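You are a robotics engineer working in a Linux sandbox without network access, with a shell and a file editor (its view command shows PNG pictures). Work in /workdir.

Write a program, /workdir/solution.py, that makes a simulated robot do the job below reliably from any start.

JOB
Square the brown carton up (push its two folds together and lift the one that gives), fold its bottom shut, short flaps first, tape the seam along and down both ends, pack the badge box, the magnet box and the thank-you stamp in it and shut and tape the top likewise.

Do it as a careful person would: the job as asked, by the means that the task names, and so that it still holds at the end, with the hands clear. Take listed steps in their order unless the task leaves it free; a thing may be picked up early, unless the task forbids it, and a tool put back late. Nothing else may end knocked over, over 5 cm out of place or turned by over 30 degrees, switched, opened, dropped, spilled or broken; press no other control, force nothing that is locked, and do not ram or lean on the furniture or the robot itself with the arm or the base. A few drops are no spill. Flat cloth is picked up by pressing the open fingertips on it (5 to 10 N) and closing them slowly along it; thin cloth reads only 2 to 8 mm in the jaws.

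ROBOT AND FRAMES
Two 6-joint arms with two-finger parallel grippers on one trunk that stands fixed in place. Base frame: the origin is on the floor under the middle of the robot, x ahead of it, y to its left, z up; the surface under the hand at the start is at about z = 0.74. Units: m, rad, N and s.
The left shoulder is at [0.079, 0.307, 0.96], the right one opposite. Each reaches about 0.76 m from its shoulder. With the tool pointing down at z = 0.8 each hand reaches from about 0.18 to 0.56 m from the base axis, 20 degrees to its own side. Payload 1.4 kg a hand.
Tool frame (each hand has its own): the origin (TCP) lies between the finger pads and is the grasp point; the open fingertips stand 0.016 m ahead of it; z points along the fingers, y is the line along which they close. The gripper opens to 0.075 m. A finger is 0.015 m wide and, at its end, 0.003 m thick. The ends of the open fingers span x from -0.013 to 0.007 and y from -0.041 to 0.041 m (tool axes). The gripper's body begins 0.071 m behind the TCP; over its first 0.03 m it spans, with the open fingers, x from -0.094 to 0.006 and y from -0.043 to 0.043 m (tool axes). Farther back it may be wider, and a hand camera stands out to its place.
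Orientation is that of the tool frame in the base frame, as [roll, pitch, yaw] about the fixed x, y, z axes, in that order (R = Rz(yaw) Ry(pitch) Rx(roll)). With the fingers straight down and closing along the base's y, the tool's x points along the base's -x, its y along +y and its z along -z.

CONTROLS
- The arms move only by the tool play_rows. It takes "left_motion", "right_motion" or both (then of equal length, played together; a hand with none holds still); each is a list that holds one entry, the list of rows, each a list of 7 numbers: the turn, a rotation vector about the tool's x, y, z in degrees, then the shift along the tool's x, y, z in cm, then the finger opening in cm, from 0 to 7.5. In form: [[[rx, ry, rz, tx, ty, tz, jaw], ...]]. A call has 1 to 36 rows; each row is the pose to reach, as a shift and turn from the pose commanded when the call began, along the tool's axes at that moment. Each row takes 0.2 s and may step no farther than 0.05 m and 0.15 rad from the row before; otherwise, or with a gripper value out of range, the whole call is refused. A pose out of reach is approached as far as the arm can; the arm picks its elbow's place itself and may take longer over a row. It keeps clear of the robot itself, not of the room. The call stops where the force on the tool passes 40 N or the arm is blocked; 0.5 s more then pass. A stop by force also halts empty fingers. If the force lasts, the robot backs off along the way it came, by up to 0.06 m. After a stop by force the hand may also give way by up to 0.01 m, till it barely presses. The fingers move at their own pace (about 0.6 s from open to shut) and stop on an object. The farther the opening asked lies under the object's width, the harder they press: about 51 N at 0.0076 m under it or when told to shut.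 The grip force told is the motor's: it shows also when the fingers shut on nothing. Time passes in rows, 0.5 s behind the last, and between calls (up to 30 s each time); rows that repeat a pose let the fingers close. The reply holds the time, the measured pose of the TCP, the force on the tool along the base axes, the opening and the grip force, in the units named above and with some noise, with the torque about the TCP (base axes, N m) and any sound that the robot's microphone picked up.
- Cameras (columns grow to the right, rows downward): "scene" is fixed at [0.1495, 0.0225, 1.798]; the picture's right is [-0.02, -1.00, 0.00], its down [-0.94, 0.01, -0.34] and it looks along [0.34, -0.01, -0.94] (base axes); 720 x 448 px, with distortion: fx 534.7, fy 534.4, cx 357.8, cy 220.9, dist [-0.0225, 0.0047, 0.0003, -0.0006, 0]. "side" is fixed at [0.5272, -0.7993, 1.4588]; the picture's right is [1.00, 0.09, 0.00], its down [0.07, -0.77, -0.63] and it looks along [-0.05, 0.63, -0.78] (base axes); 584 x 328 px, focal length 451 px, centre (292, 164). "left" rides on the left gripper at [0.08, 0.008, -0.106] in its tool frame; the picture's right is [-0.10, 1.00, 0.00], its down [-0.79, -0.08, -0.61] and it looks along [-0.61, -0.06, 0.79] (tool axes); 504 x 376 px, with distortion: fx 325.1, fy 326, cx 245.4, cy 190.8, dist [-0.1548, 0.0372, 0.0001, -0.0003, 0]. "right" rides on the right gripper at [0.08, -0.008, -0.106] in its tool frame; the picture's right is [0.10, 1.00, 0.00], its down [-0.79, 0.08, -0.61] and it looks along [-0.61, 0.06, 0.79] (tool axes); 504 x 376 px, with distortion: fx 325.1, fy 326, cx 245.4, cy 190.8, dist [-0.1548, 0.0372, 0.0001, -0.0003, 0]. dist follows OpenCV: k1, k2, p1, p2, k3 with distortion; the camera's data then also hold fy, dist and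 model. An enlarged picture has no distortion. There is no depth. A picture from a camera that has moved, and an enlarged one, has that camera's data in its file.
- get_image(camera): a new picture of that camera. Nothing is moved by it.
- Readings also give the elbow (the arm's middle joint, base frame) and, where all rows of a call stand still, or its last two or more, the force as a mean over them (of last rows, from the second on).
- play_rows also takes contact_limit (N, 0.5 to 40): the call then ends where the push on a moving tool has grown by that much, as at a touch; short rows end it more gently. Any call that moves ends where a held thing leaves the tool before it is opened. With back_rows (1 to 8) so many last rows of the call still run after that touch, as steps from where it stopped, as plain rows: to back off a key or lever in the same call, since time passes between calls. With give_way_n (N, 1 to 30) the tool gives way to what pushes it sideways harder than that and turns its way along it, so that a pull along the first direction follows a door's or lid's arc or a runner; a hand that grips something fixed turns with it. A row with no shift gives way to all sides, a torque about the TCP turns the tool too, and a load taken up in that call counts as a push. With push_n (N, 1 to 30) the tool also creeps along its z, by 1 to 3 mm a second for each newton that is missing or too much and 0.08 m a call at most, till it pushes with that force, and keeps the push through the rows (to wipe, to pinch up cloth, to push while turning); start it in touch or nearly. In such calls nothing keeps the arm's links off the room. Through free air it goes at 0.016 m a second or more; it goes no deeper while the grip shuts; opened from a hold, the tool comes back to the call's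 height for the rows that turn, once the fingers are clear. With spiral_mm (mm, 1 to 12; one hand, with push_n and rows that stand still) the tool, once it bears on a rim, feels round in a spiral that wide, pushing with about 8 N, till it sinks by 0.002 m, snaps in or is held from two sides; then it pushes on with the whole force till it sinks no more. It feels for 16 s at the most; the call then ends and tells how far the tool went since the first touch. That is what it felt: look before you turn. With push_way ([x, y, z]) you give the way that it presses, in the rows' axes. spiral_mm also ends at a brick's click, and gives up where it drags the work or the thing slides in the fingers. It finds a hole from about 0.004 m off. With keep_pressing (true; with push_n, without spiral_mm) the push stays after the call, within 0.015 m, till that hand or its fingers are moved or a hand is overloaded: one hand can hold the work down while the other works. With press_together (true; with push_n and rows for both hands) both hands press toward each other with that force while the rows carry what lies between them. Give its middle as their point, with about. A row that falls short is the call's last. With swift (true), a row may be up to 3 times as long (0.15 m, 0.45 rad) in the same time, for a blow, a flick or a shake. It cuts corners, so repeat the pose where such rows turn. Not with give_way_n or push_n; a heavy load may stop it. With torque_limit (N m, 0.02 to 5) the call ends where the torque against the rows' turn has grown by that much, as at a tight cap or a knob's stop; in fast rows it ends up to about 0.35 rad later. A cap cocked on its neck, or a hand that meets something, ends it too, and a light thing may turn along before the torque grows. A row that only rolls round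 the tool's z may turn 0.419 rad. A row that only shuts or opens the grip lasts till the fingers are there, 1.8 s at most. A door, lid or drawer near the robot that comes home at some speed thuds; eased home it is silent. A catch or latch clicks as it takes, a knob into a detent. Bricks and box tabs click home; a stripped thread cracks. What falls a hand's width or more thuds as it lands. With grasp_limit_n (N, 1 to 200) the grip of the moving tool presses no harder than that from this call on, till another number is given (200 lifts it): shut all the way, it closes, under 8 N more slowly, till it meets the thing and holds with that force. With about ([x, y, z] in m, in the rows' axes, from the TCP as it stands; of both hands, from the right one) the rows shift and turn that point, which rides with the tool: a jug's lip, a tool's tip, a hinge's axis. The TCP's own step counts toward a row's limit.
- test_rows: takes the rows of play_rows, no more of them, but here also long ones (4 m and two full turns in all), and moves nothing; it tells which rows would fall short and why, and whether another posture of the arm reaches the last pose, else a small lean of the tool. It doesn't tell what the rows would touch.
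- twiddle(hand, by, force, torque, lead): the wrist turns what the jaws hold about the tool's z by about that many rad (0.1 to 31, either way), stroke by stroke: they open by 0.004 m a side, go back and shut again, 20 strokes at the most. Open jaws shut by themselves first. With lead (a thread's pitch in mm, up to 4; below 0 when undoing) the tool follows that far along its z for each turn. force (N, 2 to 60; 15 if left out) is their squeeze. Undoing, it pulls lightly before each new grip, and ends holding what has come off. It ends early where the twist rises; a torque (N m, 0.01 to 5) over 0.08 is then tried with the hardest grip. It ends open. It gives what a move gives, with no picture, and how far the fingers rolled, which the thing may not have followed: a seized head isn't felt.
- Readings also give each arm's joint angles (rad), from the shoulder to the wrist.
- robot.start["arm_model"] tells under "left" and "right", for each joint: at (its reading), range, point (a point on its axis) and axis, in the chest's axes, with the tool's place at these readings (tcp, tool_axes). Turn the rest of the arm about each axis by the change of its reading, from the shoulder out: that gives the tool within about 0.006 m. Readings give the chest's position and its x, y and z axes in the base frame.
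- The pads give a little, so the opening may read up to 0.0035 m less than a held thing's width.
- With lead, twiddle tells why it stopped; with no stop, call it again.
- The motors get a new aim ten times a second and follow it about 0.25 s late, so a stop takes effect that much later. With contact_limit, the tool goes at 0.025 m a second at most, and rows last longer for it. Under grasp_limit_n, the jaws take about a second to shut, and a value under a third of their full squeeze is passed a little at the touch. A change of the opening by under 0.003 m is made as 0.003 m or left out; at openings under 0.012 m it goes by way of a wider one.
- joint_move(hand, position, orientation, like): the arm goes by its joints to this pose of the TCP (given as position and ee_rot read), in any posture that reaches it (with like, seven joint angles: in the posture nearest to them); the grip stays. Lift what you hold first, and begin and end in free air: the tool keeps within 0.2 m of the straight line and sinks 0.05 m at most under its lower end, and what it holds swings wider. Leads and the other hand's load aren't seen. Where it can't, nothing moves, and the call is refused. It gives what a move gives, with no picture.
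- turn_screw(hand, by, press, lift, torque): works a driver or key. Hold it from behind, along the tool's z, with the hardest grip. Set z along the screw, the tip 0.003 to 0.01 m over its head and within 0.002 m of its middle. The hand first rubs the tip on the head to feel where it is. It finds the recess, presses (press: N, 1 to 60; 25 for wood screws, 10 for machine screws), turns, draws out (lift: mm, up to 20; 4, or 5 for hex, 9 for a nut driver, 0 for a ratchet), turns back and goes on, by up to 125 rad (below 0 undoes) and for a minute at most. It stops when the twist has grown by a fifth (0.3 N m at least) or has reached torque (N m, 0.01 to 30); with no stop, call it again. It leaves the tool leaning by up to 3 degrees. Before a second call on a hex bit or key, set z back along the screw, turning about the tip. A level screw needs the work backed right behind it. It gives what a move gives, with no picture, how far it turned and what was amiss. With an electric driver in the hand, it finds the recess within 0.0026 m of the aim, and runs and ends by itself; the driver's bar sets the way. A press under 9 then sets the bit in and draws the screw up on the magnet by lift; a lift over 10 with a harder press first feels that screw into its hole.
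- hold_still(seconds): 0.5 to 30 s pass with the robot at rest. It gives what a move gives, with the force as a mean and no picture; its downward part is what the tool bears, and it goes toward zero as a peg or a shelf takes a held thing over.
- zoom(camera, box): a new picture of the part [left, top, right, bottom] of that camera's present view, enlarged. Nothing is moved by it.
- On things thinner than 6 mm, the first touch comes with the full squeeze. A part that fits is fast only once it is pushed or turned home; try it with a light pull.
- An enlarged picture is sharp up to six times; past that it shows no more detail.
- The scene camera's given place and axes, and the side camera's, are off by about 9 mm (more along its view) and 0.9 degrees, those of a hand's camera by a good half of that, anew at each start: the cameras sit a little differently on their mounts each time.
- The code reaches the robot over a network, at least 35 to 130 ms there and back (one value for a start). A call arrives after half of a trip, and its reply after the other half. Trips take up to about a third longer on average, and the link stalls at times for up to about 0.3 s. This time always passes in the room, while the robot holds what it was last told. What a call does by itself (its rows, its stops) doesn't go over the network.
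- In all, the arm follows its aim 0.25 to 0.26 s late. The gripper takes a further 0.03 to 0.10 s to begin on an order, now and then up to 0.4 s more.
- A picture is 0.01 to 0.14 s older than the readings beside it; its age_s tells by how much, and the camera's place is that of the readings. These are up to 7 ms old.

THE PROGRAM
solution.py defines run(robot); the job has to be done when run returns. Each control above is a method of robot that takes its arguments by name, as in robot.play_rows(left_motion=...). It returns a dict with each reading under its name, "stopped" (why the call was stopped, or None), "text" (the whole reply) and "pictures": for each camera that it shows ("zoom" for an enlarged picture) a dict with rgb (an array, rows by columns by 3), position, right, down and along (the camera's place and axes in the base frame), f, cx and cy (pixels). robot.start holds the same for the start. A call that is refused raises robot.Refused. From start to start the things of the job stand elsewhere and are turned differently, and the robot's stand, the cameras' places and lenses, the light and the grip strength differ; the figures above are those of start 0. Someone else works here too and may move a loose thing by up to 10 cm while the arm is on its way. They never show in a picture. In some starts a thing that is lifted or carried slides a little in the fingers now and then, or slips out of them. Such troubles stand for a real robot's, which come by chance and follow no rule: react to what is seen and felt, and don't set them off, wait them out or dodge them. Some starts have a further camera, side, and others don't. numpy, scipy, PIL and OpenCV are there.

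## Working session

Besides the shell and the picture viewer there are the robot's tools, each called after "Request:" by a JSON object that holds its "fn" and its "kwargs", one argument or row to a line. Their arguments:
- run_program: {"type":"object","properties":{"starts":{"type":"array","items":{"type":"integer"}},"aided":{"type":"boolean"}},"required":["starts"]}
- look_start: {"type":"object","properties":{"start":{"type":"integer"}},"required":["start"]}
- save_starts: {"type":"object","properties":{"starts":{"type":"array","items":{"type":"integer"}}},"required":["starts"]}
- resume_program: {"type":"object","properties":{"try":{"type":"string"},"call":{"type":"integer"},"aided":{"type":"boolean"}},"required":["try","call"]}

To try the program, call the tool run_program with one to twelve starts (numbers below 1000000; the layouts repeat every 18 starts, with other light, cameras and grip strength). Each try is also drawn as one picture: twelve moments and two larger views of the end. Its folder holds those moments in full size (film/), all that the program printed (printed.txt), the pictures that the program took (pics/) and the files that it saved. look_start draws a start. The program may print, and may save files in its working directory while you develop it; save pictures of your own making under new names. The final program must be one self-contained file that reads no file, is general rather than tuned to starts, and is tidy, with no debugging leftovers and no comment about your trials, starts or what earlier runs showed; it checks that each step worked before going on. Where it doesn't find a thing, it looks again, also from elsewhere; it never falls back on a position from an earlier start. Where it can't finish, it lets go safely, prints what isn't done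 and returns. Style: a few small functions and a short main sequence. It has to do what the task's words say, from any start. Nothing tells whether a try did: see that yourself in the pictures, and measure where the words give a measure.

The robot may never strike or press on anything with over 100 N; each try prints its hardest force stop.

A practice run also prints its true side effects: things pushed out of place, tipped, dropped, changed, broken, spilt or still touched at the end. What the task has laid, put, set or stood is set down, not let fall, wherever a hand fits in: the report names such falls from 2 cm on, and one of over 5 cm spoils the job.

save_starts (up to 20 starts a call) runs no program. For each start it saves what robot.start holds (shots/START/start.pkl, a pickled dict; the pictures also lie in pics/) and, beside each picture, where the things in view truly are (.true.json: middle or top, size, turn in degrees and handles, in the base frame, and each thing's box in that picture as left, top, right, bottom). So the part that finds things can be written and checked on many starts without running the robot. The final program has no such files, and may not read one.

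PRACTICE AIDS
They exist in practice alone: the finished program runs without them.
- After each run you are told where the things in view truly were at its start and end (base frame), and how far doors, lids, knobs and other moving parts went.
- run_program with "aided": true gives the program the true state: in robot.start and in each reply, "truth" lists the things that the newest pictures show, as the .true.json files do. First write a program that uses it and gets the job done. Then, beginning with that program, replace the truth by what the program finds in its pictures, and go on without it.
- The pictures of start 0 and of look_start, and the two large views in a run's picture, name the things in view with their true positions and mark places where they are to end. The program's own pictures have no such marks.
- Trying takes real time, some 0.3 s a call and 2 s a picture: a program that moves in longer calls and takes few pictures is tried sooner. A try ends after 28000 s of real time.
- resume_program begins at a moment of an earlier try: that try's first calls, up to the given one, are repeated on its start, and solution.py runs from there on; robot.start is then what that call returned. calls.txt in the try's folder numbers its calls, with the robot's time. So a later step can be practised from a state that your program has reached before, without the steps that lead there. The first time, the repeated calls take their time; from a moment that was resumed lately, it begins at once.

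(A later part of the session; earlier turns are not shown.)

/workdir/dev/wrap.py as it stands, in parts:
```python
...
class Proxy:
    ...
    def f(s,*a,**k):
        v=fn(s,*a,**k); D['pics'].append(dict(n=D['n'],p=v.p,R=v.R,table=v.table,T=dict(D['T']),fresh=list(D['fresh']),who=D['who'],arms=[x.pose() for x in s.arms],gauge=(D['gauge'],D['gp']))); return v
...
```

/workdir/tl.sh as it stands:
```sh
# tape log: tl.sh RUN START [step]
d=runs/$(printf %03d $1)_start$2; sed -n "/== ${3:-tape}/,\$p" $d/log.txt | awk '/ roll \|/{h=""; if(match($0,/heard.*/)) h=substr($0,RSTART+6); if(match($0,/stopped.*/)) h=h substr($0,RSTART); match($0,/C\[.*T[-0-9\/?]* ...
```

```bash
cd /workdir && cat src/8_tape*
```

```text
# ---- the tape gun

ROLLER = np.array([0.1415, -0.051, 0.003])
GUN_GRIP = np.array([-0.05, -0.017, 0]), frame(lean(X, 35), Y)
GUN_PARTS = np.array([cuboid([-0.09, -0.017, 0], np.eye(3), (0.127, 0.021, 0.028))]
                     + [cuboid([0.034, 0.008, 0], turn(angle * DEG * Z), (0.106, 0.014, 0.048))
                        for angle in range(0, 180, 15)])


def lying_gun(x, y, yaw):
    return [x, y, TABLE + 0.029] + GUN_PARTS @ turn(yaw * Z).T


def spot_gun(view, near=np.array([0.42, -0.5]), span=0.3):
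    return spot(view, lying_gun, 'brown or teal', near, span, np.arange(-90, 91, 6) * DEG)


class Gun:
    """The tape gun in the right hand: its place and turn there, and where it belongs on the table."""

    def __init__(self, rig):
        self.rig, self.arm, self.twist = rig, rig.right, 4 * DEG
        self.p, self.R = -GUN_GRIP[0] @ GUN_GRIP[1], GUN_GRIP[1].T
        reach_for(rig, 'tape gun', self.arm, spot_gun, self.plan)
        self.home = rig.places.setdefault('gun home', rig.places['tape gun'])
        rig.grip([self.arm], 0, rows=4, grasp_limit_n=200)
        check(0.015 < self.arm.gap < 0.03, 'the tape gun is not in the fingers')
        self.p = self.p + (self.arm.aim.p - self.arm.pose()[0]) @ self.arm.aim.R * [1, 0, 1]
        self.arm.weight, self.arm.weight_at = 5.0, self.p + self.R @ (0.008 * X)
        self.arm.taken_from = self.lying(self.home)
        rig.go(self.arm, *(self.lying(rig.places['tape gun'], height) for height in (0.03, 0.15)), step=0.02, hold=0)

    def plan(self, place):
        grasp = self.lying(place)
        return self.arm, (Aim(grasp.p - 0.1 * grasp.R[:, 2], grasp.R, OPEN), grasp)

    def lying(self, place, height=0.0):
        return touch(on_table(place, 0.029 + height), turn(place[2] * Z) @ self.R.T, tip=self.p)

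    def roller(self):
        return self.arm.point(self.p + self.R @ ROLLER)

    def over(self, box, u, z, slope, force=ZERO, v=0.0):
        """The aim that has the roller at u and z by the seam, with the handle raised by slope towards the robot."""
        yaw = box.place[2] + np.interp(u, [-0.1, 0.122], [self.twist, -5 * DEG])
        R = turn(yaw * Z) @ turn(slope * DEG * Y) @ turn(90 * DEG * X)
        return touch(box.at(u, v, z), R @ self.R.T, force, tip=self.p + self.R @ ROLLER)

    def choose_twist(self, box):
        """Twists the gun just enough for the wrist to reach the near wall; more brings the camera to the shoulder."""
        for self.twist in np.arange(9) * DEG:
            if self.arm.motors(self.over(box, -END, DEPTH, 41, 5.5 * box.u))[1] > 0.07:
                return

    def measure(self):
        """Holds the gun low over bare table and finds how it has come to sit in the fingers."""
        self.rig.travel({self.arm: self.over(Box([0.41, -0.25, 17 * DEG], 0.8), 0, 0, 48)}, hold=2)
        p, R = self.arm.pose()

        def held(*x):
            turned = turn(self.R @ x[3:]) @ self.R
            return self.p + self.R @ (GUN_GRIP[0] + x[:3]) - turned @ GUN_GRIP[0], turned

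        def shape(*x):
            return p + (held(*x)[0] + GUN_PARTS @ held(*x)[1].T) @ R.T

        found = fit([self.rig.overview(p, 0.45)], shape, 'brown or teal', np.zeros(6),
                    [0.005, 0.004, 0.005, 0.02, 0.08, 0.02], (0.025, 0.02, 0.012, 0.006, 0.004, 0.003), gap=0.005)
        note('held', np.round(found.x * ([1000] * 3 + [1 / DEG] * 3), 1), round(found.seen, 2), round(found.matched, 2))  #dev
        check(self.arm.gap > 0.015, 'the tape gun has slipped')
        if found.seen > 0.35 and found.matched > 0.6:
            self.p, self.R = held(*found.x * [0, 0, 1, 0, 1, 0])
            self.arm.taken_from = self.lying(self.home)


# ---- taping

END, TOP, DEPTH = 0.126, 0.013, -0.064
FAR_STRAY = -0.0055  # The stretched arm carries the gun left of where it reads.
FINGER_EDGE = TIP + 0.004 * X


def pressing(box, u, z, force, yaw, tilt):
    """The left hand's open fingers on the top, one each side of the seam."""
    towards = turn(-yaw * DEG * Z) @ box.u
    return touch(box.at(u, 0, z), frame(lean(towards, tilt), cross(Z, towards)), -force * Z, OPEN, FINGER_EDGE)


def hold_flaps(rig, box):
    """Presses both long flaps shut near the robot's end, and then leans the hand out of the gun's way."""
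    arm, hand, shift = rig.left, partial(pressing, box, -0.04), ZERO

    def on_flaps(angle):
        """The hand turns as it goes down, so that its fingertips come in towards the seam with the flaps."""
        apart = min((WIDTH / 2 - 0.055 * np.sin(angle * DEG)) / 0.039, 0.97)
        force = np.interp(angle, [min(np.mean(box.long_flaps), 82), 90], [0, 14])
        return hand(0.002 + 0.055 * np.cos(angle * DEG), force, np.arccos(apart) / DEG, 20)

    rig.travel({arm: hand(0.09, 0, 14, 20)})
    rig.go(arm, on_flaps(10), step=0.015, hold=0)
    for aims in ([*map(on_flaps, (42, 50, 58, 66))], [*map(on_flaps, (74, 82, 90))], [hand(0.002, 15, 60, 30)],
                 [hand(0.002, 16, 60, 40)], [hand(0.002, 18, 60, 49)]):
        rig.go(arm, *(aim._replace(p=aim.p + shift) for aim in aims), step=0.007, swing=0.07)
        miss = aims[-1].p + aims[-1].R @ FINGER_EDGE - arm.point(FINGER_EDGE)
        check(abs(miss[2]) < 0.015 and abs(miss @ box.v) < 0.017, 'the long flaps do not go down')
        shift = np.clip(shift + 0.6 * miss, -0.01, 0.01) * [1, 1, 0]


def leave_flaps(rig, box):
    p, R = rig.left.pose()
    rig.go(rig.left, Aim(p + 0.006 * box.v + 0.016 * Z, R), rows=3, hold=0)
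    rig.go(rig.left, Aim(p + 0.1 * box.v + 0.025 * Z, R), Aim(p + 0.22 * box.v + 0.08 * (box.u + Z), R), hold=0)


def hold_far_end(rig, box):
    rig.travel({rig.left: pressing(box, 0.04, 0.06, 0, 42, 26)})
    for z, force in (0.03, 0), (0.012, 0), (0.001, 4), (0.001, 19):
        rig.go(rig.left, pressing(box, 0.04, z, force, 42, 26), step=0.015, rows=2)
        check(rig.left.point(FINGER_EDGE)[2] < box.c[2] + z + 0.012, 'a long flap has come up')


class Taping:
    """Guides the gun's roller round the carton. It rolls freely, so it may not press on the corners."""

    def __init__(self, rig, gun, box):
        self.rig, self.gun, self.box = rig, gun, box
        self.drag, self.hand = ZERO, None

    def roll(self, u, z, slope, normal=ZERO, force=0.0, tolerance=0.008):
        """Rolls on to u and z, pressing on the face with this normal, which is then taken to be where it is felt."""
        rig, box, v = self.rig, self.box, np.interp(u, [0.09, 0.12], [-0.002, FAR_STRAY])
        for _ in range(5):
            self.drag = self.drag - (self.drag @ normal) * normal
            leg = {rig.right: self.gun.over(box, u, z, slope, self.drag - force * normal, v)}
            if self.hand:
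                leg[rig.left] = self.hand._replace(wrench=self.hand.wrench + np.r_[force * self.brace, ZERO])
            rig.move([leg], step=0.006 if force else 0.012, swing=0.05, rows=2)
            check(rig.right.gap > 0.015, 'the tape gun has slipped')
            note('gun', self.gun, box, round(1000 * u), round(1000 * z), round(force, 1), np.round([box.u, box.v, Z] @ self.drag, 1))  #dev
            miss = box.at(u, v, z) - self.gun.roller()
            beyond = miss @ normal
            stray = miss - beyond * normal
            check(abs(beyond) < 0.03, 'the roller does not bear on the carton')
            box.c = box.c - beyond * normal
            if abs(beyond) < 0.003:
                self.drag = np.clip(self.drag + 60 * stray, -2, 2)
            if norm(stray) < tolerance:
                break
        check(norm(stray) < 0.015, 'the roller does not follow the carton')

    def glide(self, u, z, slope, tolerance=0.012):
        self.drag = 0.5 * self.drag
        self.roll(u, z, slope, tolerance=tolerance)

    def follow(self):
        self.box = follow_box(self.rig, self.box) or self.box

    def far_wall(self):
        rig, gun, box = self.rig, self.gun, self.box
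        rig.go(gun.arm, gun.over(box, 0.09, 0.04, 62), step=0.02, hold=0)
        self.roll(0.09, TOP, 62, Z, 2)
        rig.go(gun.arm, gun.over(box, 0.09, 0.04, 62), gun.over(box, 0.15, 0.04, 68),
               gun.over(box, 0.147, DEPTH, 80, v=FAR_STRAY), step=0.02, swing=0.07, hold=0)
        self.hand, self.brace = rig.left.aim, 0.45 * box.u
        self.glide(END + 0.01, DEPTH, 80, 0.005)
        self.roll(END, DEPTH, 80, box.u, 2)
        self.roll(END, DEPTH, 80, box.u, 5)
        self.drag = self.drag + 0.7 * Z
        for z, slope in ((-0.051, 79), (-0.038, 76), (-0.025, 72), (-0.013, 68)):
            self.roll(END, z, slope, box.u, 5, 0.005)
        self.glide(END + 0.003, -0.008, 66)
        self.hand = None
        self.glide(END + 0.003, 0.026, 62)
        self.glide(0.1, 0.024, 62, 0.004)
        self.roll(0.1, TOP, 62, Z, 2.5, 0.004)

    def seam(self, start, end):
        for u in np.linspace(start, end, 1 + int((start - end) / 0.012)):
            self.roll(u, TOP, np.interp(u, [-0.1, 0.06], [53, 62]), Z, np.interp(u, [0.03, 0.06], [7, 10]))

    def near_wall(self):
        rig, box = self.rig, self.box
        hold_far_end(rig, box)
        self.gun.choose_twist(box)
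        self.roll(-0.098, TOP, 52, Z, 6, 0.003)
        self.glide(-0.098, TOP + 0.004, 52)
        self.glide(-END - 0.012, TOP + 0.004, 48, 0.008)
        self.glide(-END - 0.01, -0.017, 42, 0.004)
        self.hand, self.brace = rig.left.aim, -0.45 * box.u
        self.roll(-END, -0.017, 41, -box.u, 2.5, 0.004)
        for z in np.linspace(-0.017, DEPTH, 5):
            with suppress(OutOfReach):
                self.roll(-END, z, 41, -box.u, 5.5, 0.005)

    def cut(self):
        """Tips the gun until the blade cuts, and takes it away."""
        rig, gun, box = self.rig, self.gun, self.box
        rig.heard.clear()
        with suppress(Trouble):
            for slope in (48, 53, 58, 63):
                self.roll(-END - 0.0008 * (slope - 46), DEPTH, slope, -box.u, 5, 0.014)
                if 'snap' in ' '.join(rig.heard):
                    break
        rig.move([{rig.left: self.hand, gun.arm: gun.over(box, -0.148, DEPTH, slope)}], step=0.006, rows=3, hold=0)
        rig.move([{rig.left: Aim(self.hand.p + 0.01 * Z, self.hand.R), gun.arm: gun.over(box, -0.15, -0.01, 57)},
                  {rig.left: Aim(self.hand.p + 0.06 * Z, self.hand.R), gun.arm: gun.over(box, -0.145, 0.04, 60)}],
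                 step=0.02, hold=0)


def lay_tape(rig, gun):
    box = find_box(rig)
    hold_flaps(rig, box)
    box = follow_box(rig, box)
    check(box and (np.abs(box.place - WORK_PLACES[rig.upright]) < [0.02, 0.025, 7 * DEG]).all(), 'the carton has moved')
    gun.measure()
    rig.travel({gun.arm: gun.over(box, 0.06, 0.06, 50, v=-0.2)}, {gun.arm: gun.over(box, 0.09, 0.08, 55, v=-0.1)})
    taping = Taping(rig, gun, box)
    taping.far_wall()
    taping.seam(0.1, 0.075)
    leave_flaps(rig, box)
    taping.follow()
    taping.seam(0.062, -0.09)
    taping.follow()
    taping.near_wall()
    taping.cut()
    rig.rest()


def bare_length(view, box, start, end):
    """How much of the line from start to end looks like the card beside it, and so has no tape on it."""
    line = np.linspace(start, end, int(norm(end - start) / 0.002))[:, None]
    colours = np.dstack([view.warm, 2 * view.green, 0.7 * np.log(view.light)]).astype(np.float32)
    middle, *sides = (np.median(sample(colours, view.project(line + np.outer(np.linspace(v - 0.01, v + 0.01, 9), box.v))), 1)
                      for v in (0, 0.05, -0.05))
    contrast = np.linalg.norm(np.maximum(middle - sides, [-np.inf, -np.inf, 0]), axis=2).min(0)
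    return 0.002 * (contrast < 0.08).sum()


def check_tape(rig):
    """Looks at the seam from above, and at each end with a hand's camera."""
    box = find_box(rig)
    bare = [bare_length(rig.overview(box.c, 0.35), box, box.at(-0.106, 0, 0), box.at(0.106, 0, 0))]
    walls = {arm: box.at(arm.side * (LENGTH / 2 + CARD), 0, 0) for arm in rig.arms}
    rig.travel({arm: gaze(wall - 0.03 * Z, box.at(arm.side * 0.21, arm.side * 0.15, 0.11), 30)
                for arm, wall in walls.items()}, hold=1)
    bare += [bare_length(rig.look(arm), box, wall - 0.008 * Z, wall - 0.044 * Z) for arm, wall in walls.items()]
    rig.rest()
    note('bare', np.round(bare, 3))  #dev
    check(max(bare) < 0.007, 'the tape has a gap')


def tape(rig):
    """Tapes the far end, the seam and the near end in one run, and puts the gun back."""
    fold_long_flaps(rig)
    lay_tape(rig, Gun(rig))
    put_back(rig, rig.right)
    rig.places['tape gun'] = rig.places.pop('gun home')
    check_tape(rig)
```

```bash
cd /workdir && ./tl.sh 105 23 tape2 | cut -c1-260 | sed -n 90,200p; ls runs | tail -8; ls runs/105_start23 runs/105_start23/pics | tail -60
```

```text
#523 75 13 10.0 T [82 -2 14] R[78 -4 13] al 61  
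#524 858s leave_flaps |l[334 -54 852] e[-4 -1 -7]1d F[2 -3 -2] g75 |r[381 -10 1048] e[-1 -1 0]0d F[3 2 6] g22 C[375 -35 792] az15 B94/90/90/90
#525 860s leave_flaps |l[357 173 924] e[4 -1 1]2d F[0 -1 -2] g75 |r[372 -10 1050] e[-9 -1 1]3d F[2 0 6] g22 C[346 78 792] az-34 B94/90/90/90
  box [364 -19] [18 90 0 95 95 90 90] 0.03 0.62 true C[346 78 792] az-34 B94/90/90/90
#527 62 13 10.0 T [116 -32 12] R[53 6 12] al 63 C[346 78 792] -34 
#528 62 13 10.0 T [116 -32 12] R[53 5 13] al 63  
#529 62 13 10.0 T [116 -32 12] R[53 4 13] al 63  
#530 62 13 10.0 T [148 -71 -24] R[44 -40 -20] al 66  
  TROUBLE tape the roller does not bear on the carton
  box [345 76] [-33 91 0 95 95 1 46] 0.8 0.89 true C[346 78 792] az-34 B94/90/90/90
#544 891s carry |l[422 203 850] e[-6 1 -4]2d F[-3 -1 0] g0 |r[253 -56 842] e[-9 -7 -12]4d F[-1 0 1] g0 C[346 78 792] az-34 B94/90/90/90
#545 893s carry |l[390 152 811] e[-4 2 -4]1d F[4 0 -1] g0 |r[297 2 817] e[1 0 2]0d F[0 -2 0] g0 C[346 78 792] az-34 B94/90/90/90
#546 894s carry |l[392 149 812] e[-1 -1 -2]0d F[0 0 -2] g0 |r[297 2 817] e[0 0 2]0d F[1 -1 -2] g0 C[346 78 792] az-34 B94/90/90/90
#547 895s carry |l[396 151 815] e[2 1 0]0d F[0 0 -1] g0 |r[296 3 817] e[0 0 2]0d F[2 0 0] g0 C[346 78 792] az-34 B94/90/90/90
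#548 897s carry |l[386 145 813] e[-4 2 -1]1d F[6 7 -2] g0 |r[299 6 810] e[-1 -3 -4]1d F[-4 -10 4] g0 C[347 78 792] az-34 B94/90/90/90
#549 902s carry |l[356 36 813] e[-2 0 -1]1d F[1 5 -1] g0 |r[407 -117 810] e[-4 0 -4]1d F[-1 -4 0] g0 C[385 -41 793] az17 B94/90/90/90
#550 904s carry |l[357 38 818] e[0 -2 4]1d F[2 -2 -1] g0 |r[411 -120 813] e[-3 0 -2]1d F[-3 0 0] g0 C[386 -41 792] az17 B94/90/90/90
#551 905s carry |l[346 99 864] e[11 -3 9]3d F[2 -2 -1] g0 |r[441 -182 851] e[5 0 -3]1d F[0 0 -1] g0 C[386 -41 792] az17 B94/90/90/90
  box [386 -42] [17 93 0 95 95 54 58] 0.8 0.82 true C[386 -41 792] az17 B94/90/90/90
#554 911s carry |l[332 107 845] e[-11 4 -9]3d F[-1 0 2] g0 |r[422 -190 851] e[-7 -4 -4]2d F[0 -1 1] g0 C[386 -41 792] az17 B94/90/90/90
#555 913s carry |l[355 46 810] e[-5 3 -4]2d F[-1 2 1] g0 |r[410 -127 813] e[-1 0 -2]0d F[3 1 -1] g0 C[386 -41 792] az17 B94/90/90/90
#556 914s carry |l[360 45 813] e[0 1 -1]1d F[-2 2 1] g0 |r[411 -127 813] e[0 0 -2]0d F[0 -1 -2] g0 C[386 -41 792] az17 B94/90/90/90
#557 916s carry |l[363 36 814] e[0 1 0]0d F[-4 8 0] g0 |r[407 -118 813] e[-2 1 -2]0d F[5 -8 -1] g0 C[387 -42 792] az17 B94/90/90/90
#558 917s carry |l[361 37 815] e[2 1 0]0d F[1 5 -1] g0 |r[408 -116 812] e[-3 0 -2]1d F[-1 -6 -1] g0 C[386 -41 792] az18 B94/90/90/90
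#559 919s carry |l[357 40 815] e[0 0 0]0d F[3 -1 -1] g0 |r[411 -121 813] e[-2 0 -1]0d F[-2 0 0] g0 C[386 -41 792] az18 B94/90/90/90
#560 920s carry |l[342 102 861] e[7 0 6]2d F[1 -1 0] g0 |r[442 -183 852] e[6 -1 -2]1d F[0 1 -1] g0 C[386 -41 792] az18 B94/90/90/90
  box [387 -42] [18 93 0 95 95 54 58] 0.86 0.87 true C[386 -41 792] az18 B94/90/90/90
  item tape gun [525 -661] err [3 -3] 1
  box [387 -42] [18 93 0 95 95 54 59] 0.82 0.84 true C[386 -41 792] az18 B94/90/90/90
#573 945s hold_flaps |l[348 -54 931] e[-4 0 -4]1d F[-3 3 -2] g75 C[386 -41 792] az18 B94/90/90/90
#574 946s hold_flaps |l[349 -53 899] e[-3 1 -3]1d F[2 -3 1] g75 C[386 -41 792] az18 B94/90/90/90
#575 949s hold_flaps |l[351 -58 862] e[0 -2 -8]1d F[2 -2 1] g75 C[386 -41 792] az18 B94/90/90/90
#576 951s hold_flaps |l[345 -53 841] e[-6 2 -7]3d F[2 0 16] g75 C[381 -36 792] az15 B94/90/90/90
#577 953s hold_flaps |l[345 -54 843] e[-10 3 -5]4d F[2 0 15] g75 C[381 -36 792] az15 B94/90/90/90
#578 954s hold_flaps |l[344 -54 843] e[-14 5 -6]5d F[1 0 17] g75 C[381 -36 792] az15 B94/90/90/90
#579 956s hold_flaps |l[342 -54 842] e[-17 6 -7]5d F[1 1 21] g75 C[381 -36 792] az15 B94/90/90/90
  box [380 -36] [15 91 0 95 95 90 90] 0.6 0.86 true C[381 -36 792] az15 B94/90/90/90
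#581 959s measure |l[342 -54 842] e[-17 6 -7]5d F[0 3 19] g75 |r[310 -249 956] e[-2 1 1]1d F[0 0 -4] g22 C[381 -36 792] az15 B94/90/90/90
  held [ 5.9  2.3 -6.   0.5  0.7  0. ] 0.57 0.92
#584 963s far_wall |l[342 -54 842] e[-17 6 -7]5d F[1 2 19] g75 |r[405 -1 1066] e[-5 0 8]1d F[1 0 -3] g22 C[381 -36 792] az15 B94/90/90/90
#585 90 13 2 T [85 2 13] R[85 -2 12] al 63 C[381 -36 792] 15 
#586 968s far_wall |l[342 -54 842] e[-17 6 -7]5d F[-1 3 20] g75 |r[520 20 967] e[-2 1 6]1d F[-6 -1 -6] g22 C[381 -36 792] az15 B94/90/90/90
#587 136 -64 0.0 T [134 0 -71] R[136 -2 -69] al 81  
#588 136 -64 0.0 T [136 0 -71] R[136 -2 -69] al 80  
#589 136 -64 0.0 T [136 0 -71] R[137 -2 -69] al 80  
#590 136 -64 0.0 T [138 -1 -67] R[139 -3 -65] al 79  
#591 126 -64 2 T [127 -1 -67] R[128 -1 -64] al 80  rip
#592 126 -64 5 T [128 -2 -67] R[125 0 -65] al 80  
#593 126 -51 5 T [127 1 -53] R[126 -1 -51] al 79  rip
#594 126 -38 5 T [128 -4 -39] R[127 -3 -37] al 76  
#595 126 -25 5 T [127 -6 -26] R[126 -6 -25] al 73  
#596 126 -13 5 T [127 -8 -15] R[126 -9 -13] al 69  
#597 129 -8 0.0 T [139 -10 -6] R[135 -10 -5] al 65  
#598 129 26 0.0 T [134 -8 26] R[129 -9 26] al 61  
#599 100 24 0.0 T [105 -2 24] R[100 -3 24] al 61  
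#600 100 13 2.5 T [101 -1 14] R[96 -1 13] al 62  
#601 100 13 2.5 T [101 -1 14] R[96 -1 13] al 62  
#602 100 13 2.5 T [103 -2 14] R[98 -2 13] al 62  
#603 100 13 10.0 T [103 -2 14] R[100 -3 13] al 62  
#604 88 13 10.0 T [99 -6 13] R[95 -5 15] al 60  
#605 88 13 10.0 T [97 -5 13] R[93 -5 13] al 61  
#606 75 13 10.0 T [83 -6 13] R[79 -5 13] al 61  
#607 996s leave_flaps |l[341 -50 855] e[1 -1 -4]1d F[0 -3 -2] g75 |r[396 -9 1031] e[-1 -1 -1]1d F[3 0 5] g22 C[379 -34 792] az14 B94/90/90/90
#608 999s leave_flaps |l[366 178 920] e[3 -1 -3]1d F[0 0 -1] g75 |r[377 -18 994] e[-18 -10 -36]11d F[0 -1 -6] g22 C[365 116 792] az-49 B94/90/90/90
  box [381 -19] [15 90 0 95 95 90 90] 0.1 0.83 true C[365 116 792] az-49 B94/90/90/90
#610 62 13 10.0 T [145 -104 -47] R[-3 -23 -44] al 76 C[365 116 792] -49 
  TROUBLE tape the roller does not bear on the carton
  box [374 76] [44 88 0 95 95 90 90] 0.39 0.91 true C[365 116 792] az-49 B94/90/90/90
#624 1028s carry |l[265 187 853] e[-4 3 -1]1d F[2 1 1] g0 |r[477 -32 852] e[-1 -1 -2]0d F[-4 -1 -1] g0 C[365 116 792] az-49 B94/90/90/90
#625 1030s carry |l[321 139 824] e[8 -1 9]2d F[-8 10 12] g0 |r[462 -10 808] e[25 -23 -6]6d F[8 -4 0] g0 C[411 96 792] az-47 B94/90/90/90
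#626 1031s carry |l[316 138 823] e[4 -1 9]2d F[-3 5 7] g0 |r[458 -6 808] e[21 -19 -5]6d F[7 -9 -2] g0 C[408 98 792] az-46 B94/90/90/90
#627 1032s carry |l[314 140 823] e[2 0 8]1d F[-6 10 11] g0 |r[460 2 810] e[24 -10 -4]6d F[6 -11 -3] g0 C[409 103 793] az-44 B94/90/90/90
#628 1033s carry |l[320 138 821] e[2 4 6]1d F[-3 2 2] g0 |r[481 2 809] e[48 -16 -5]11d F[0 -2 0] g0 C[415 105 792] az-41 B94/90/90/90 T129/96/-1/55 stopped:stopped in row
#629 1034s carry |l[323 137 823] e[1 1 0]0d F[-2 1 2] g0 |r[481 1 808] e[49 -17 -6]11d F[0 -2 0] g0 C[416 105 792] az-41 B94/90/90/90
#630 1035s carry |l[323 137 823] e[1 0 0]0d F[-2 0 0] g0 |r[480 2 808] e[1 -1 0]0d F[1 -1 0] g0 C[416 105 792] az-41 B94/90/90/90
  TROUBLE tape stopped in row 4 (left hand): the force on the tool passed its limit at 42 N (the readings are from after the stop); the commanded pose is now the measured
== FAILED tape2
103_start12
104_start11
105_start18
105_start19
105_start20
105_start21
105_start22
105_start23
408_left.json
408_left.png
413_zoom.json
413_zoom.png
414_zoom.json
414_zoom.png
427_zoom.json
427_zoom.png
428_zoom.json
428_zoom.png
429_zoom.json
429_zoom.png
439_zoom.json
439_zoom.png
452_zoom.json
452_zoom.png
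453_zoom.json
453_zoom.png
455_right.json
455_right.png
463_zoom.json
463_zoom.png
472_zoom.json
472_zoom.png
474_zoom.json
474_zoom.png
496_zoom.json
496_zoom.png
520_zoom.json
520_zoom.png
530_zoom.json
530_zoom.png
532_right.json
532_right.png
540_zoom.json
540_zoom.png
549_zoom.json
549_zoom.png
551_zoom.json
551_zoom.png
579_zoom.json
579_zoom.png
596_zoom.json
596_zoom.png
607_zoom.json
607_zoom.png
616_zoom.json
616_zoom.png
618_right.json
618_right.png
626_zoom.json
626_zoom.png
635_zoom.json
635_zoom.png
637_zoom.json
637_zoom.png
664_zoom.json
664_zoom.png
679_zoom.json
679_zoom.png
```

```bash
cd /workdir && cat src/1_base.py
```

```text
"""Squares up a flat carton, folds and tapes its bottom, turns it over, packs it, and folds and tapes its top."""
from collections import namedtuple
from contextlib import suppress
from functools import partial

import cv2
import numpy as np
from scipy.spatial.transform import Rotation

X, Y, Z = np.eye(3)
ZERO = np.zeros(3)
DEG = np.pi / 180
TABLE = 0.74


class Trouble(Exception):
    """A step did not go as planned."""


class OutOfReach(Trouble):
    """An arm has stopped short of where it was sent."""


def check(condition, trouble):
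    if not condition:
        raise Trouble(trouble)


# ---- geometry

def turn(vector):
    return cv2.Rodrigues(np.asarray(vector, float))[0]


def turn_of(R):
    return cv2.Rodrigues(R)[0].ravel()


def norm(vector):
    return float(np.linalg.norm(vector))


def unit(vector):
    return np.asarray(vector, float) / norm(vector)


def cross(a, b):
    return np.array([a[1] * b[2] - a[2] * b[1], a[2] * b[0] - a[0] * b[2], a[0] * b[1] - a[1] * b[0]])


def heading(yaw):
    return np.array([np.cos(yaw), np.sin(yaw), 0])


def wrap(angle, period=2 * np.pi):
    return (angle + period / 2) % period - period / 2


def frame(z, y):
    """The tool orientation that points along z and closes as nearly as it can along y."""
    z = unit(z)
    y = unit(y - z * (y @ z))
    return np.column_stack([cross(y, z), y, z])


def lean(towards, degrees):
    """Straight down, tipped towards a level direction."""
    return unit(towards) * np.sin(degrees * DEG) - Z * np.cos(degrees * DEG)


def between(a, b, share):
    return a[0] + (b[0] - a[0]) * share, a[1] @ turn(turn_of(a[1].T @ b[1]) * share)


# ---- the arms

Aim = namedtuple('Aim', 'p R jaw wrench', defaults=(None, np.zeros(6)))
OPEN = 0.075
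TIP = np.array([0, 0, 0.016])
HAND_OUTLINE = np.array([[0.1, 0, -0.106], [-0.094, 0.043, -0.071], [-0.094, -0.043, -0.071], [0.006, 0.043, -0.071],
                         [0.006, -0.043, -0.071], [-0.044, 0.04, -0.166], [-0.044, -0.04, -0.166]])
JOINT_LOW = np.array([-2.583, -1.536, 0.035, -1.536, 0.035, -2.059])
JOINT_HIGH = np.array([3.019, 2.059, 3.054, 1.536, 3.107, 2.059])
JOINT_STIFFNESS = np.array([80, 80, 80, 10, 10, 10])
JOINT_FRICTION = np.radians([0.3, 1.3, 1.0, 1.2, 0.95, 0.85])
JOINT_FLEX = np.radians([0.03, 0.05, 0.1, 0.35, 0.6, 1.3])
# How far an arm may differ from its readings: joint zeros, joint flex, shoulder place and turn, camera place and turn.
ARM_DOUBT = np.r_[np.radians([0.7, 1, 1, 3, 1.2, 2]), 0.5 * JOINT_FLEX, [0.008] * 3, [0.007] * 3, [0.004] * 3,
                  [0.006] * 3]
WRIST = np.array([0.044, 0, 0.1663])
FLANGE = turn(-90 * DEG * X)
UPPER_ARM, FOREARM, ELBOW_BEND = 0.264, np.hypot(0.06, 0.245), np.arctan2(0.06, 0.245)


def touch(point, R, force=ZERO, jaw=None, tip=TIP):
    """The aim that brings the tool's point tip to point and pushes with force there."""
    lever = R @ tip
    return Aim(point - lever, R, jaw, np.r_[force, cross(lever, force)])


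def platform_room(p, R):
    """How far a hand is clear of the robot's platform, and the way that leads out of it."""
    points = p + HAND_OUTLINE @ R.T
    rooms = np.column_stack([points[:, 0] - 0.173, np.abs(points[:, 1]) - 0.43, points[:, 2] - 0.869])
    tightest = rooms[rooms.max(1).argmin()]
    return tightest.max(), np.eye(3)[tightest.argmax()] * [1, np.sign(p[1]), 1]


class Arm:
    """One arm: its kinematics, how it truly deviates from them, and what it was last told."""

    def __init__(self, name, side):
        self.name, self.side = name, side
        self.mirror = np.diag([1.0, -side, 1.0])
        self.shoulder = np.array([0.06, 0.3 * side, 0.96])
        self.home = Aim(np.array([0.28, 0.38 * side, 1.06]), frame(lean(X, 25), Y))
        self.error = np.zeros(len(ARM_DOUBT))
        self.weight, self.weight_at, self.taken_from = 0.0, ZERO, None
        self.lead = np.zeros(6)
        self.read = self.sent = self.aim = self.gap = None

    def chain(self, q):
        """The ideal tool pose at these joint angles, with the joints' places and axes."""
        R = turn(q[0] * Z)
        places, axes = [ZERO, 0.02 * R[:, 0]], [Z] + [R[:, 1]] * 3
        for angle, link in zip(q[1:4], ([0, 0, UPPER_ARM], [-0.06, 0, 0.245], [0, 0, 0.074])):
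            R = R @ turn(angle * Y)
            places.append(places[-1] + R @ link)
        axes.append(R[:, 0])
        R = R @ turn(q[4] * X)
        axes.append(R[:, 1])
        R = self.mirror @ R @ turn(q[5] * Y) @ FLANGE @ self.mirror
        places = np.array(places + places[-1:]) @ self.mirror + self.shoulder
        return places[-1] + R @ WRIST, R, places, -self.side * np.array(axes) @ self.mirror

    def solve(self, p, R):
        """The ideal joint angles for a tool pose, and how far the arm is from full stretch, where it shakes."""
        w = self.mirror @ (p - R @ WRIST - self.shoulder)
        q1 = np.arctan2(w[1], w[0])
        M = turn(-q1 * Z) @ self.mirror @ R @ self.mirror
        q5, pitch = np.arccos(np.clip(M[1, 2], -1, 1)), (np.arctan2(M[0, 2], M[2, 2]) + 1) % (2 * np.pi) - 1
        M = (turn(pitch * Y) @ turn(q5 * X)).T @ M @ FLANGE.T
        out, up = np.hypot(w[0], w[1]) - 0.02 - 0.074 * np.sin(pitch), w[2] - 0.074 * np.cos(pitch)
        bend = np.arccos(np.clip((out ** 2 + up ** 2 - UPPER_ARM ** 2 - FOREARM ** 2) / (2 * UPPER_ARM * FOREARM), -1, 1))
        q2 = np.arctan2(out, up) - np.arctan2(FOREARM * np.sin(bend), UPPER_ARM + FOREARM * np.cos(bend))
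        q3 = bend + ELBOW_BEND
        q = np.array([q1, q2, q3, pitch - q2 - q3, q5, np.arctan2(M[0, 2], M[0, 0])])
        return q, UPPER_ARM + FOREARM - np.hypot(out, up)

    def torques(self, q, wrench):
        """Joint torques from the arm's own weight, and those that carry its load and push with wrench."""
        p, R, places, axes = self.chain(q)
        centres = np.array([ZERO, (places[1] + places[2]) / 2, (places[2] + places[3]) / 2, (places[3] + places[4]) / 2,
                            places[4] + 0.02 * R[:, 2], p + R @ [-0.03, 0, -0.09]])
        weights = 9.81 * np.array([[0], [1.2], [1.0], [0.45], [0.4], [0.7]])
        levers = np.cumsum((weights * centres)[::-1], 0)[::-1] - np.cumsum(weights[::-1], 0)[::-1] * places
        force = wrench[:3] + self.weight * Z
        moment = wrench[3:] + cross(R @ self.weight_at, self.weight * Z)
        return (axes * np.cross(levers, -Z)).sum(1), (axes * (np.cross(p - places, force) + moment)).sum(1)

    def slack(self, q, wrench, error):
        """How far the links stand from the motors' angles."""
        own, work = self.torques(q, wrench)
        return error[:6] + (JOINT_FLEX + error[6:12]) * (own - work)

    def actual(self, q, wrench, error):
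        """The true tool pose at these motor angles."""
        p, R = self.chain(q + self.slack(q, wrench, error))[:2]
        tilt = turn(error[15:18])
        return self.shoulder + error[12:15] + tilt @ (p - self.shoulder), tilt @ R

    def motors(self, aim):
        """The motor angles that truly reach an aim, and the room left to the arm's limits."""
        tilt = turn(-self.error[15:18])
        q, reach = self.solve(self.shoulder + tilt @ (aim.p - self.shoulder - self.error[12:15]), tilt @ aim.R)
        q = q - self.slack(q, aim.wrench, self.error)
        return q, min((q - JOINT_LOW).min(), (JOINT_HIGH - q).min(), 20 * (reach - 0.009))

    def ease(self, aims, above=0.0):
        """How comfortably these aims can be reached, clear of the table and the robot's platform."""
        rooms = []
        for aim in aims:
            q, room = self.motors(aim)
            lowest = (aim.p + HAND_OUTLINE @ aim.R.T)[:, 2].min()
            rooms += [room, 8 * platform_room(*self.command(q, aim.wrench))[0], 8 * (lowest - TABLE - above)]
        return min(rooms)

    def easiest(self, plans, enough=0.15, least=-np.inf, above=0.0):
        """The first of these lists of aims that is easy enough, or else the easiest; None if all are too hard."""
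        best = None
        for plan in plans:
            ease = self.ease(plan, above)
            if ease > least:
                best, least = plan, ease
            if ease >= enough:
                break
        return best

    def pose(self):
        return self.actual(self.read, self.aim.wrench, self.error)

    def point(self, tip=TIP):
        p, R = self.pose()
        return p + R @ tip

    def command(self, q, wrench):
        """The pose to ask for, so that the soft, sticky joints come to q and push with wrench."""
        q = q + self.lead + self.torques(q, wrench)[1] / JOINT_STIFFNESS
        return self.chain(np.clip(q, JOINT_LOW + 0.005, JOINT_HIGH - 0.005))[:2]

    def row(self, q, wrench, jaw):
        p, R = self.command(q, wrench)
        room, way_out = platform_room(p, R)
        return p - min(room, 0) * way_out, R, jaw

    def rows_to(self, aim, step, swing):
        joints = np.abs(self.motors(aim)[0] - self.motors(self.aim)[0]).max()
        angle = norm(turn_of(self.aim.R.T @ aim.R))
        return int(np.ceil(max(norm(aim.p - self.aim.p) / step, angle / swing, joints / 0.2)))

    def track(self, aim, count, by_joints):
        """The rows that lead to an aim, each a little ahead of the joints' friction."""
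        start, aim = self.aim, aim._replace(jaw=self.aim.jaw if aim.jaw is None else aim.jaw)
        first = previous = self.motors(start)[0]
        last, rows = self.motors(aim)[0], []
        for share in np.arange(1, count + 1) / count:
            wrench = start.wrench + (aim.wrench - start.wrench) * share
            q, room = self.motors(Aim(*between(start, aim, share), None, wrench))
            if by_joints or room < -0.05 or np.abs(q - previous).max() > 0.6:
                q = first + (last - first) * share
            self.lead = np.clip(self.lead + 6 * (q - previous), np.minimum(self.lead, -JOINT_FRICTION),
                                np.maximum(self.lead, JOINT_FRICTION))
            rows.append(self.row(q, wrench, aim.jaw))
            previous = q
        self.aim = aim
        return rows

    def nudge(self):
        """Rows that take out what the joints' friction has left of the way to the aim."""
        q = self.motors(self.aim)[0]
        miss = q - self.read
        pull = self.lead + miss
        lead = np.where((pull * miss > 0) & (np.abs(pull) > 0.7 * JOINT_FRICTION), pull,
                        0.9 * JOINT_FRICTION * np.sign(miss))
        self.lead = np.where(np.abs(miss) > 0.12 * JOINT_FRICTION, lead, self.lead)
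        return [self.row(q, self.aim.wrench, self.aim.jaw)] * 2

    def forget_aim(self):
        """Takes the place where the arm stands as its aim."""
        self.sent, self.lead = self.chain(self.read)[:2], np.zeros(6)
        self.aim = Aim(*self.actual(self.read, np.zeros(6), self.error), self.aim.jaw if self.aim else self.gap)


class Rig:
    """The robot's two arms and its cameras, and what is known of the things on the table."""

    def __init__(self, robot):
        self.robot = robot
        self.left, self.right = self.arms = Arm('left', 1), Arm('right', -1)
        self.scene_error = np.zeros(6)
        self.table_colour, self.heard, self.places = {}, [], {}
        self.upright, self.short_flaps, self.packed = False, 0, []
        self.scene = View(robot.start['pictures']['scene'])
        self.take_in(robot.start)
        for arm in self.arms:
            arm.forget_aim()

    def take_in(self, reply):
        for arm in self.arms:
            R = Rotation.from_euler('xyz', reply[arm.name + '_ee_rot']).as_matrix()
            joints = np.array(reply[arm.name + '_joint angles'])[[0, 1, 3, 4, 5, 6]]
            solved = arm.solve(np.array(reply[arm.name + '_position']), R)[0]
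            arm.read = solved if np.abs(solved - joints).max() < 0.006 else joints
            arm.gap = reply[arm.name + '_finger_gap']
        self.heard.append(str(reply.get('heard', '')))

    def send(self, plan, **options):
        """Plays rows of (position, orientation, jaw) for each arm in plan."""
        rows, last = {arm: [] for arm in plan}, {arm: arm.sent for arm in plan}
        for goals in zip(*plan.values()):
            count = 1 + int(max(max(norm(goal[0] - last[arm][0]) / 0.048, norm(turn_of(last[arm][1].T @ goal[1])) / 0.145)
                                for arm, goal in zip(plan, goals)))
            for arm, goal in zip(plan, goals):
                rows[arm] += [(*between(last[arm], goal, (i + 1) / count), goal[2]) for i in range(count)]
                last[arm] = goal
        total = len(next(iter(rows.values())))
        for part in np.array_split(np.arange(total), -(-total // 36)):
            motions = {}
            for arm in plan:
                p0, R0 = arm.sent
                motions[arm.name + '_motion'] = [[
                    np.r_[turn_of(R0.T @ R) / DEG, 100 * R0.T @ (p - p0), np.clip(100 * jaw, 0, 7.5)].tolist()
                    for p, R, jaw in rows[arm][part[0]:part[-1] + 1]]]
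                arm.sent = rows[arm][part[-1]][:2]
            reply = self.robot.play_rows(**motions, **options)
            self.take_in(reply)
            short = next((key for key in reply if 'out of reach' in key), None)
            if reply['stopped'] or short:
                for arm in self.arms if reply['stopped'] else plan:
                    arm.forget_aim()
                    with suppress(self.robot.Refused):
                        self.swing(arm, arm.aim)
                raise Trouble(reply['stopped']) if reply['stopped'] else OutOfReach(short)

    def move(self, legs, step=0.03, swing=0.1, rows=1, hold=1, by_joints=False):
        """Moves through legs, each a dict that gives some arms their next aim."""
        plan = {arm: [] for leg in legs for arm in leg}
        for leg in legs:
            count = max(rows, *(arm.rows_to(aim, step, swing) for arm, aim in leg.items()))
            for arm in plan:
                plan[arm] += arm.track(leg.get(arm, arm.aim), count, by_joints)
        self.send({arm: rows + rows[-1:] * hold for arm, rows in plan.items()})

    def go(self, arm, *aims, **pace):
        self.move([{arm: aim} for aim in aims], **pace)

    def travel(self, *legs, hold=0):
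        self.move(legs, step=0.045, swing=0.14, hold=hold, by_joints=True)

    def swing(self, arm, aim):
        """Lets the robot find its own way through free air; this also renews what the arm was last told."""
        q, arm.lead = arm.motors(aim)[0], np.zeros(6)
        p, R = arm.command(q, aim.wrench)
        reply = self.robot.joint_move(hand=arm.name, position=p.tolist(), like=np.insert(q, 2, 0).tolist(),
                                      orientation=Rotation.from_matrix(R).as_euler('xyz').tolist())
        arm.sent, arm.aim = (p, R), aim._replace(jaw=arm.aim.jaw)
        self.take_in(reply)

    def withdraw(self):
        """Stops pushing, and lifts the hands clear of whatever they were at."""
        poses = {arm: arm.pose() for arm in self.arms if norm(arm.aim.p - arm.home.p) > 0.01}
        height = max([0.02] + [0.98 - p[2] for p, _ in poses.values()])
        for back, up in ((0, 0), (0.02, 0.02), (0.02, height)) if poses else ():
            with suppress(Trouble):
                self.move([{arm: Aim(p - back * R[:, 2] + up * Z, R) for arm, (p, R) in poses.items()}], rows=3)

    def shift(self, shifts, **pace):
        """Moves arms by so much from their aims, pushing no more."""
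        self.move([{arm: Aim(arm.aim.p + by, arm.aim.R) for arm, by in shifts.items()}], **{'hold': 0, **pace})

    def grip(self, arms, jaw, rows=3, **options):
        for arm in arms:
            arm.aim = arm.aim._replace(jaw=jaw)
        for _ in range(2):
            with suppress(OutOfReach):
                return self.send({arm: [(*arm.sent, jaw)] * rows for arm in arms}, **options)

    def settle(self, arms, tolerance=0.002):
        for _ in range(2):
            plan = {arm: arm.nudge() for arm in arms if norm(arm.pose()[0] - arm.aim.p) > tolerance}
            if plan:
                self.send(plan)

    def span(self):
        return norm(self.left.point() - self.right.point())

    def rest(self):
        """Brings the hands up and aside, out of the scene camera's way."""
        leg = {arm: arm.home for arm in self.arms if norm(arm.aim.p - arm.home.p) > 0.01}
        if leg:
            self.travel(leg)

    def look(self, arm):
        """A picture from a hand's camera."""
        view = View(self.robot.get_image(camera=arm.name)['pictures'][arm.name], self.table_colour.get(arm.name))
        self.table_colour[arm.name] = view.table
        view.ride_on(arm)
        return view

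    def overview(self, point=None, size=0.5):
        """A picture from the scene camera, enlarged around point if one is given."""
        if point is None:
            picture = self.robot.get_image(camera='scene')['pictures']['scene']
        else:
            middle, half = self.scene.project(point), self.scene.K[0, 0] * size / 2 / norm(point - self.scene.p)
            box = np.clip([middle - half, middle + half], 0, self.scene.warm.shape[::-1]).ravel()
            picture = self.robot.zoom(camera='scene', box=[int(edge) for edge in box])['pictures']['zoom']
        view = View(picture, self.scene.table)
        view.p, view.R = view.placed(self.scene_error)
        return view
```

```bash
cd /workdir && cat dev/wrap.py | head -150; ls runs/105_start23
```

```text
import pickle,inspect,traceback,sys
np.set_printoptions(precision=3,suppress=True,linewidth=220)
_LOG=open('log.txt','w'); D=dict(n=0,T={},gauge=np.zeros(3),gp=np.zeros(3),pics=[],notes=[],t=0); RIG=None
def log(*a): print(*a,file=_LOG,flush=True)
def mm(v): return '['+' '.join(str(int(round(1000*x))) for x in v)+']'
def ii(v): return '['+' '.join(str(int(round(x))) for x in v)+']'
def mine(p): return D['gp']+[*D['gauge'][:2],0]+turn(D['gauge'][2]*Z)@(np.array(p)-D['gp'])
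def true_flat(T):
    P=[];Q=[]
    for k,q in(('c',(-0.075,0)),('c back wall',(0.075,0)),('c back top flap',(0.075,0.0888)),('c back bottom flap',(0.075,-0.0888)),('c front top flap',(-0.075,0.0888)),('c front bottom flap',(-0.075,-0.0888))):
        if k in T: P.append(T[k]['centre'][:2]); Q.append((q[1],-q[0]))
    P=np.array(P);Q=np.array(Q); zp=(P-P.mean(0))@[1,1j]; zq=(Q-Q.mean(0))@[1,1j]; yaw=np.angle((zp*zq.conj()).sum())
    return np.array((*(P.mean(0)-turn(yaw*Z)[:2,:2]@Q.mean(0)),yaw))
def true_box(T=None):
    T=T or D['T']; H2=np.array(T['c right wall']['pivot']); H4=np.array(T['c left wall']['pivot']); a=-unit(T['c left wall']['axis']); u=unit(next(T[k]['axis'] for k in('c front top flap','c back top flap','c front bottom flap','c back bottom flap','zz') if k in T or k=='zz')); G=turn(D['gauge'][2]*Z)
    return mine((H2+H4)/2),G@a,G@u
def box_line():
    T=D['T']
    try:
        C,a,u=true_box(); f=lambda e:'/'.join(str(int(round(T[f'c {w} {e} flap']['now']))) if f'c {w} {e} flap' in T else '?' for w in('left','right','front','back'))
        return f"C{mm(C)} el{np.degrees(np.arcsin(a[2])):.0f} az{wrap(np.arctan2(u[1],u[0]),np.pi)/DEG:.0f} W{T['c left wall']['now']:.0f} B{f('bottom')} T{f('top')}"
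    except KeyError: return ''
class Proxy:
    def __init__(s,robot): s.r=robot; s.Refused=robot.Refused; s.start=robot.start; s.see(robot.start)
    def see(s,r):
        D['fresh']={t['name'].replace('brown carton','c').strip():t for t in r.get('truth',[])}; D['T'].update(D['fresh']); D['t']=r.get('time',D['t'])
    def __getattr__(s,name):
        def call(**k):
            r=getattr(s.r,name)(**k); D['n']+=1; s.see(r); D['r']=r
            who=[f.function for f in inspect.stack(0)[1:9] if f.function not in('send','move','go','travel','grip','shift','swing','settle','look','overview','attempt','f','run','<lambda>','<module>')]; D['who']=who[0] if who else ''
            if name in('get_image','zoom'): log(f"#{D['n']} pic {k['camera']} {D['who']}")
            else: D['pending']=name
            return r
        return call
_take=Rig.take_in
def take_in(s,r):
    _take(s,r)
    if D.pop('pending',None) and s.left.aim:
        t=f"#{D['n']} {D['t']:.0f}s {D['who']}"
        for a in s.arms:
            if norm(a.aim.p-a.home.p)>0.01:
                p,R=a.pose(); t+=f" |{a.name[0]}{mm(a.point())} e{mm(p-a.aim.p)}{norm(turn_of(R.T@a.aim.R))/DEG:.0f}d F{ii(r[a.name+'_ft_force'])} g{a.gap*1000:.0f}"
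                dq=a.read-a.motors(a.aim)[0]
                if np.abs(dq).max()>0.12 and not a.aim.wrench.any() or globals().get('QQ'): t+=f" q{ii(a.read/DEG)} dq{ii(dq/DEG)} sent{ii(a.solve(*a.sent)[0]/DEG)}"
        log(t,box_line(),*[f'{k}:{v}' for k,v in r.items() if k=='heard' or k=='stopped' and v or 'reach' in k or 'leant' in k])
Rig.take_in=take_in
def _wrap_view(fn):
    def f(s,*a,**k):
        v=fn(s,*a,**k); D['pics'].append(dict(n=D['n'],p=v.p,R=v.R,table=v.table,T=dict(D['T']),fresh=list(D['fresh']),who=D['who'],arms=[x.pose() for x in s.arms],gauge=(D['gauge'],D['gp']))); return v
    return f
Rig.look=_wrap_view(Rig.look); Rig.overview=_wrap_view(Rig.overview)
def gun_true(gun):
    from scipy.optimize import least_squares
    G=D['T']['teal tape gun']; c=np.array(G['centre']); Gz=turn(D['gauge'][2]*Z); R0=Gz.T@gun.arm.pose()[1]@gun.R
    def res(w):
        R=turn(w)@R0; return np.r_[(R@[-0.0935,-0.017,0]-np.array(G['handles'][0])+c)/0.0005,wrap(np.arctan2(R[1,0],R[0,0])/DEG-G['yaw'],180)/0.3,(np.arccos(R[2,2])/DEG-G['tilt'])/0.3,w/0.3]
    return mine(c),Gz@turn(least_squares(res,np.zeros(3)).x)@R0
def true_rim():
    C,a,u=true_box(); u=unit(u*[1,1,0]); u=u*np.sign(u[0]); return C+a*np.sign(a[2])*LONG_WALL/2,np.array([u,cross(Z,u),Z])
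def note(kind,*a,**k):
    T=D['T']
    try:
        if not T: log('  '+kind,*[x for x in a if not isinstance(x,Fit)])
        elif kind=='cal':
            F=a[0]; log('  cal seen %.2f matched %.2f'%(F.seen,F.matched),'z',np.round(F.x[9:]/np.r_[ARM_DOUBT,ARM_DOUBT],1).tolist().__repr__().replace(', ',' '))
            tf=true_flat(T); D['gauge']=F.x[:3]-tf; D['gp']=np.r_[tf[:2],0]; log('  gauge',np.round(D['gauge']*[1000,1000,1/DEG],1))
        elif kind=='item' and a[1] is not None: t=T[a[0].replace('tape','teal tape')]; log('  item',a[0],mm(a[1][:2]),'err',mm(a[1][:2]-mine(t['centre'])[:2]),round(wrap((a[1][2]-D['gauge'][2])/DEG-t['yaw'],180)))
        elif kind=='flat': tf=true_flat(T); log('  flat',np.round(a[0]*[1000,1000,1/DEG],1),'err',mm(a[0][:2]-mine([*tf[:2],0])[:2]),round(wrap(a[0][2]-D['gauge'][2]-tf[2])/DEG,1))
        elif kind=='lying': log('  lying',np.round(a[0]*[1000,1000,1/DEG,1/DEG],1),round(a[1],2),a[2],'true',box_line())
        elif kind=='gun':
            gun,box=a[:2]; c,R=gun_true(gun); p,Rt=gun.arm.pose(); Rg=Rt@gun.R; C,A=true_rim(); P=c+R@ROLLER
            log('  gun',*a[2:],'in hand',mm(Rg.T@(c+R@GUN_GRIP[0]-p-Rt@gun.p-Rg@GUN_GRIP[0])),np.round(turn_of(Rg.T@R)/DEG,1),'roller true',mm(A@(P-C)),'read',mm(np.array([box.u,box.v,Z])@(gun.roller()-box.c)),'al',round(np.arcsin(-R[2,0])/DEG),*(['dq',np.round((gun.arm.read-gun.arm.motors(gun.arm.aim)[0])/DEG,1),'q',ii(gun.arm.read/DEG),'F',ii(D['r']['right_ft_force'])] if globals().get('DQ') else []))
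        elif kind=='box': log('  box',mm(a[0][:2]),ii(a[0][2:]/DEG),round(a[1],2),round(a[2],2),'true',box_line())
        else: log('  '+kind,*a)
    except KeyError: log('  '+kind,*a)
def run(robot):
    global RIG
    P=Proxy(robot); first=0
    if 'RESUME' in globals():
        d,state,name=pickle.loads(RESUME); D.update(d); D['pics']=[]; rig=Rig.__new__(Rig); rig.robot=P; rig.left,rig.right=rig.arms=Arm('left',1),Arm('right',-1)
        for a,st in zip(rig.arms,state.pop('arms')): a.__dict__.update(st); a.aim=Aim(*a.aim)
        v=View.__new__(View); v.__dict__.update(state.pop('scene')); v.warm=np.zeros(v.warm); rig.scene=v; rig.upright=False; rig.packed=[]; rig.short_flaps=95 if name.startswith(('fold_long_flaps','tape')) else 0; rig.__dict__.update(state); first=STEPS.index(name) if name in STEPS else 0
    else: rig=Rig(P)
    RIG=rig; snaps={}
    def snap(name):
        st={k:v for k,v in rig.__dict__.items() if k not in('robot','left','right','arms','scene','heard')}; st['heard']=[]
        st['arms']=[{**{k:v for k,v in a.__dict__.items() if k!='home'},'aim':tuple(a.aim)} for a in rig.arms]
        st['scene']={**{k:getattr(rig.scene,k) for k in('K','p','R','given','table','arm')},'warm':rig.scene.warm.shape}
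        snaps[name]=(D['n'],pickle.dumps(({k:D[k] for k in('n','T','gauge','gp','t')},st,name))); pickle.dump(snaps,open('snaps.pkl','wb')); pickle.dump(D['pics'],open('pics.pkl','wb'))
    try:
        for name in STEPS[first:]:
            snap(name); log(f"== {name} #{D['n']} {D['t']:.0f}s",box_line())
            if not attempt(rig,globals()[name.rstrip('0123456789')],globals().get('TRIES',4)): log('== FAILED',name); break
        else: snap('end'); log(f"== end #{D['n']} {D['t']:.0f}s",box_line())
    except Exception: log('== CRASH',traceback.format_exc())
    pickle.dump(D['pics'],open('pics.pkl','wb'))
calls.txt
film
film.png
log.txt
pics
pics.pkl
printed.txt
snaps.pkl
solution.py
```

```bash
cd /workdir && python3 - <<'E'
import cv2, numpy as np
d='runs/105_start23/pics/'
import os
fs=sorted(os.listdir(d))
print([f for f in fs if f.endswith('png')][-40:])
ims=[cv2.resize(cv2.imread(d+f+'_zoom.png'),(480,480)) for f in ['472','474','496','520','549','551']]
cv2.imwrite('v/m.png',np.vstack([np.hstack(ims[:3]),np.hstack(ims[3:])]))
E
```

```text
['363_zoom.png', '369_left.png', '373_zoom.png', '374_zoom.png', '377_left.png', '384_zoom.png', '389_left.png', '394_zoom.png', '396_left.png', '402_zoom.png', '408_left.png', '413_zoom.png', '414_zoom.png', '427_zoom.png', '428_zoom.png', '429_zoom.png', '439_zoom.png', '452_zoom.png', '453_zoom.png', '455_right.png', '463_zoom.png', '472_zoom.png', '474_zoom.png', '496_zoom.png', '520_zoom.png', '530_zoom.png', '532_right.png', '540_zoom.png', '549_zoom.png', '551_zoom.png', '579_zoom.png', '596_zoom.png', '607_zoom.png', '616_zoom.png', '618_right.png', '626_zoom.png', '635_zoom.png', '637_zoom.png', '664_zoom.png', '679_zoom.png']
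```

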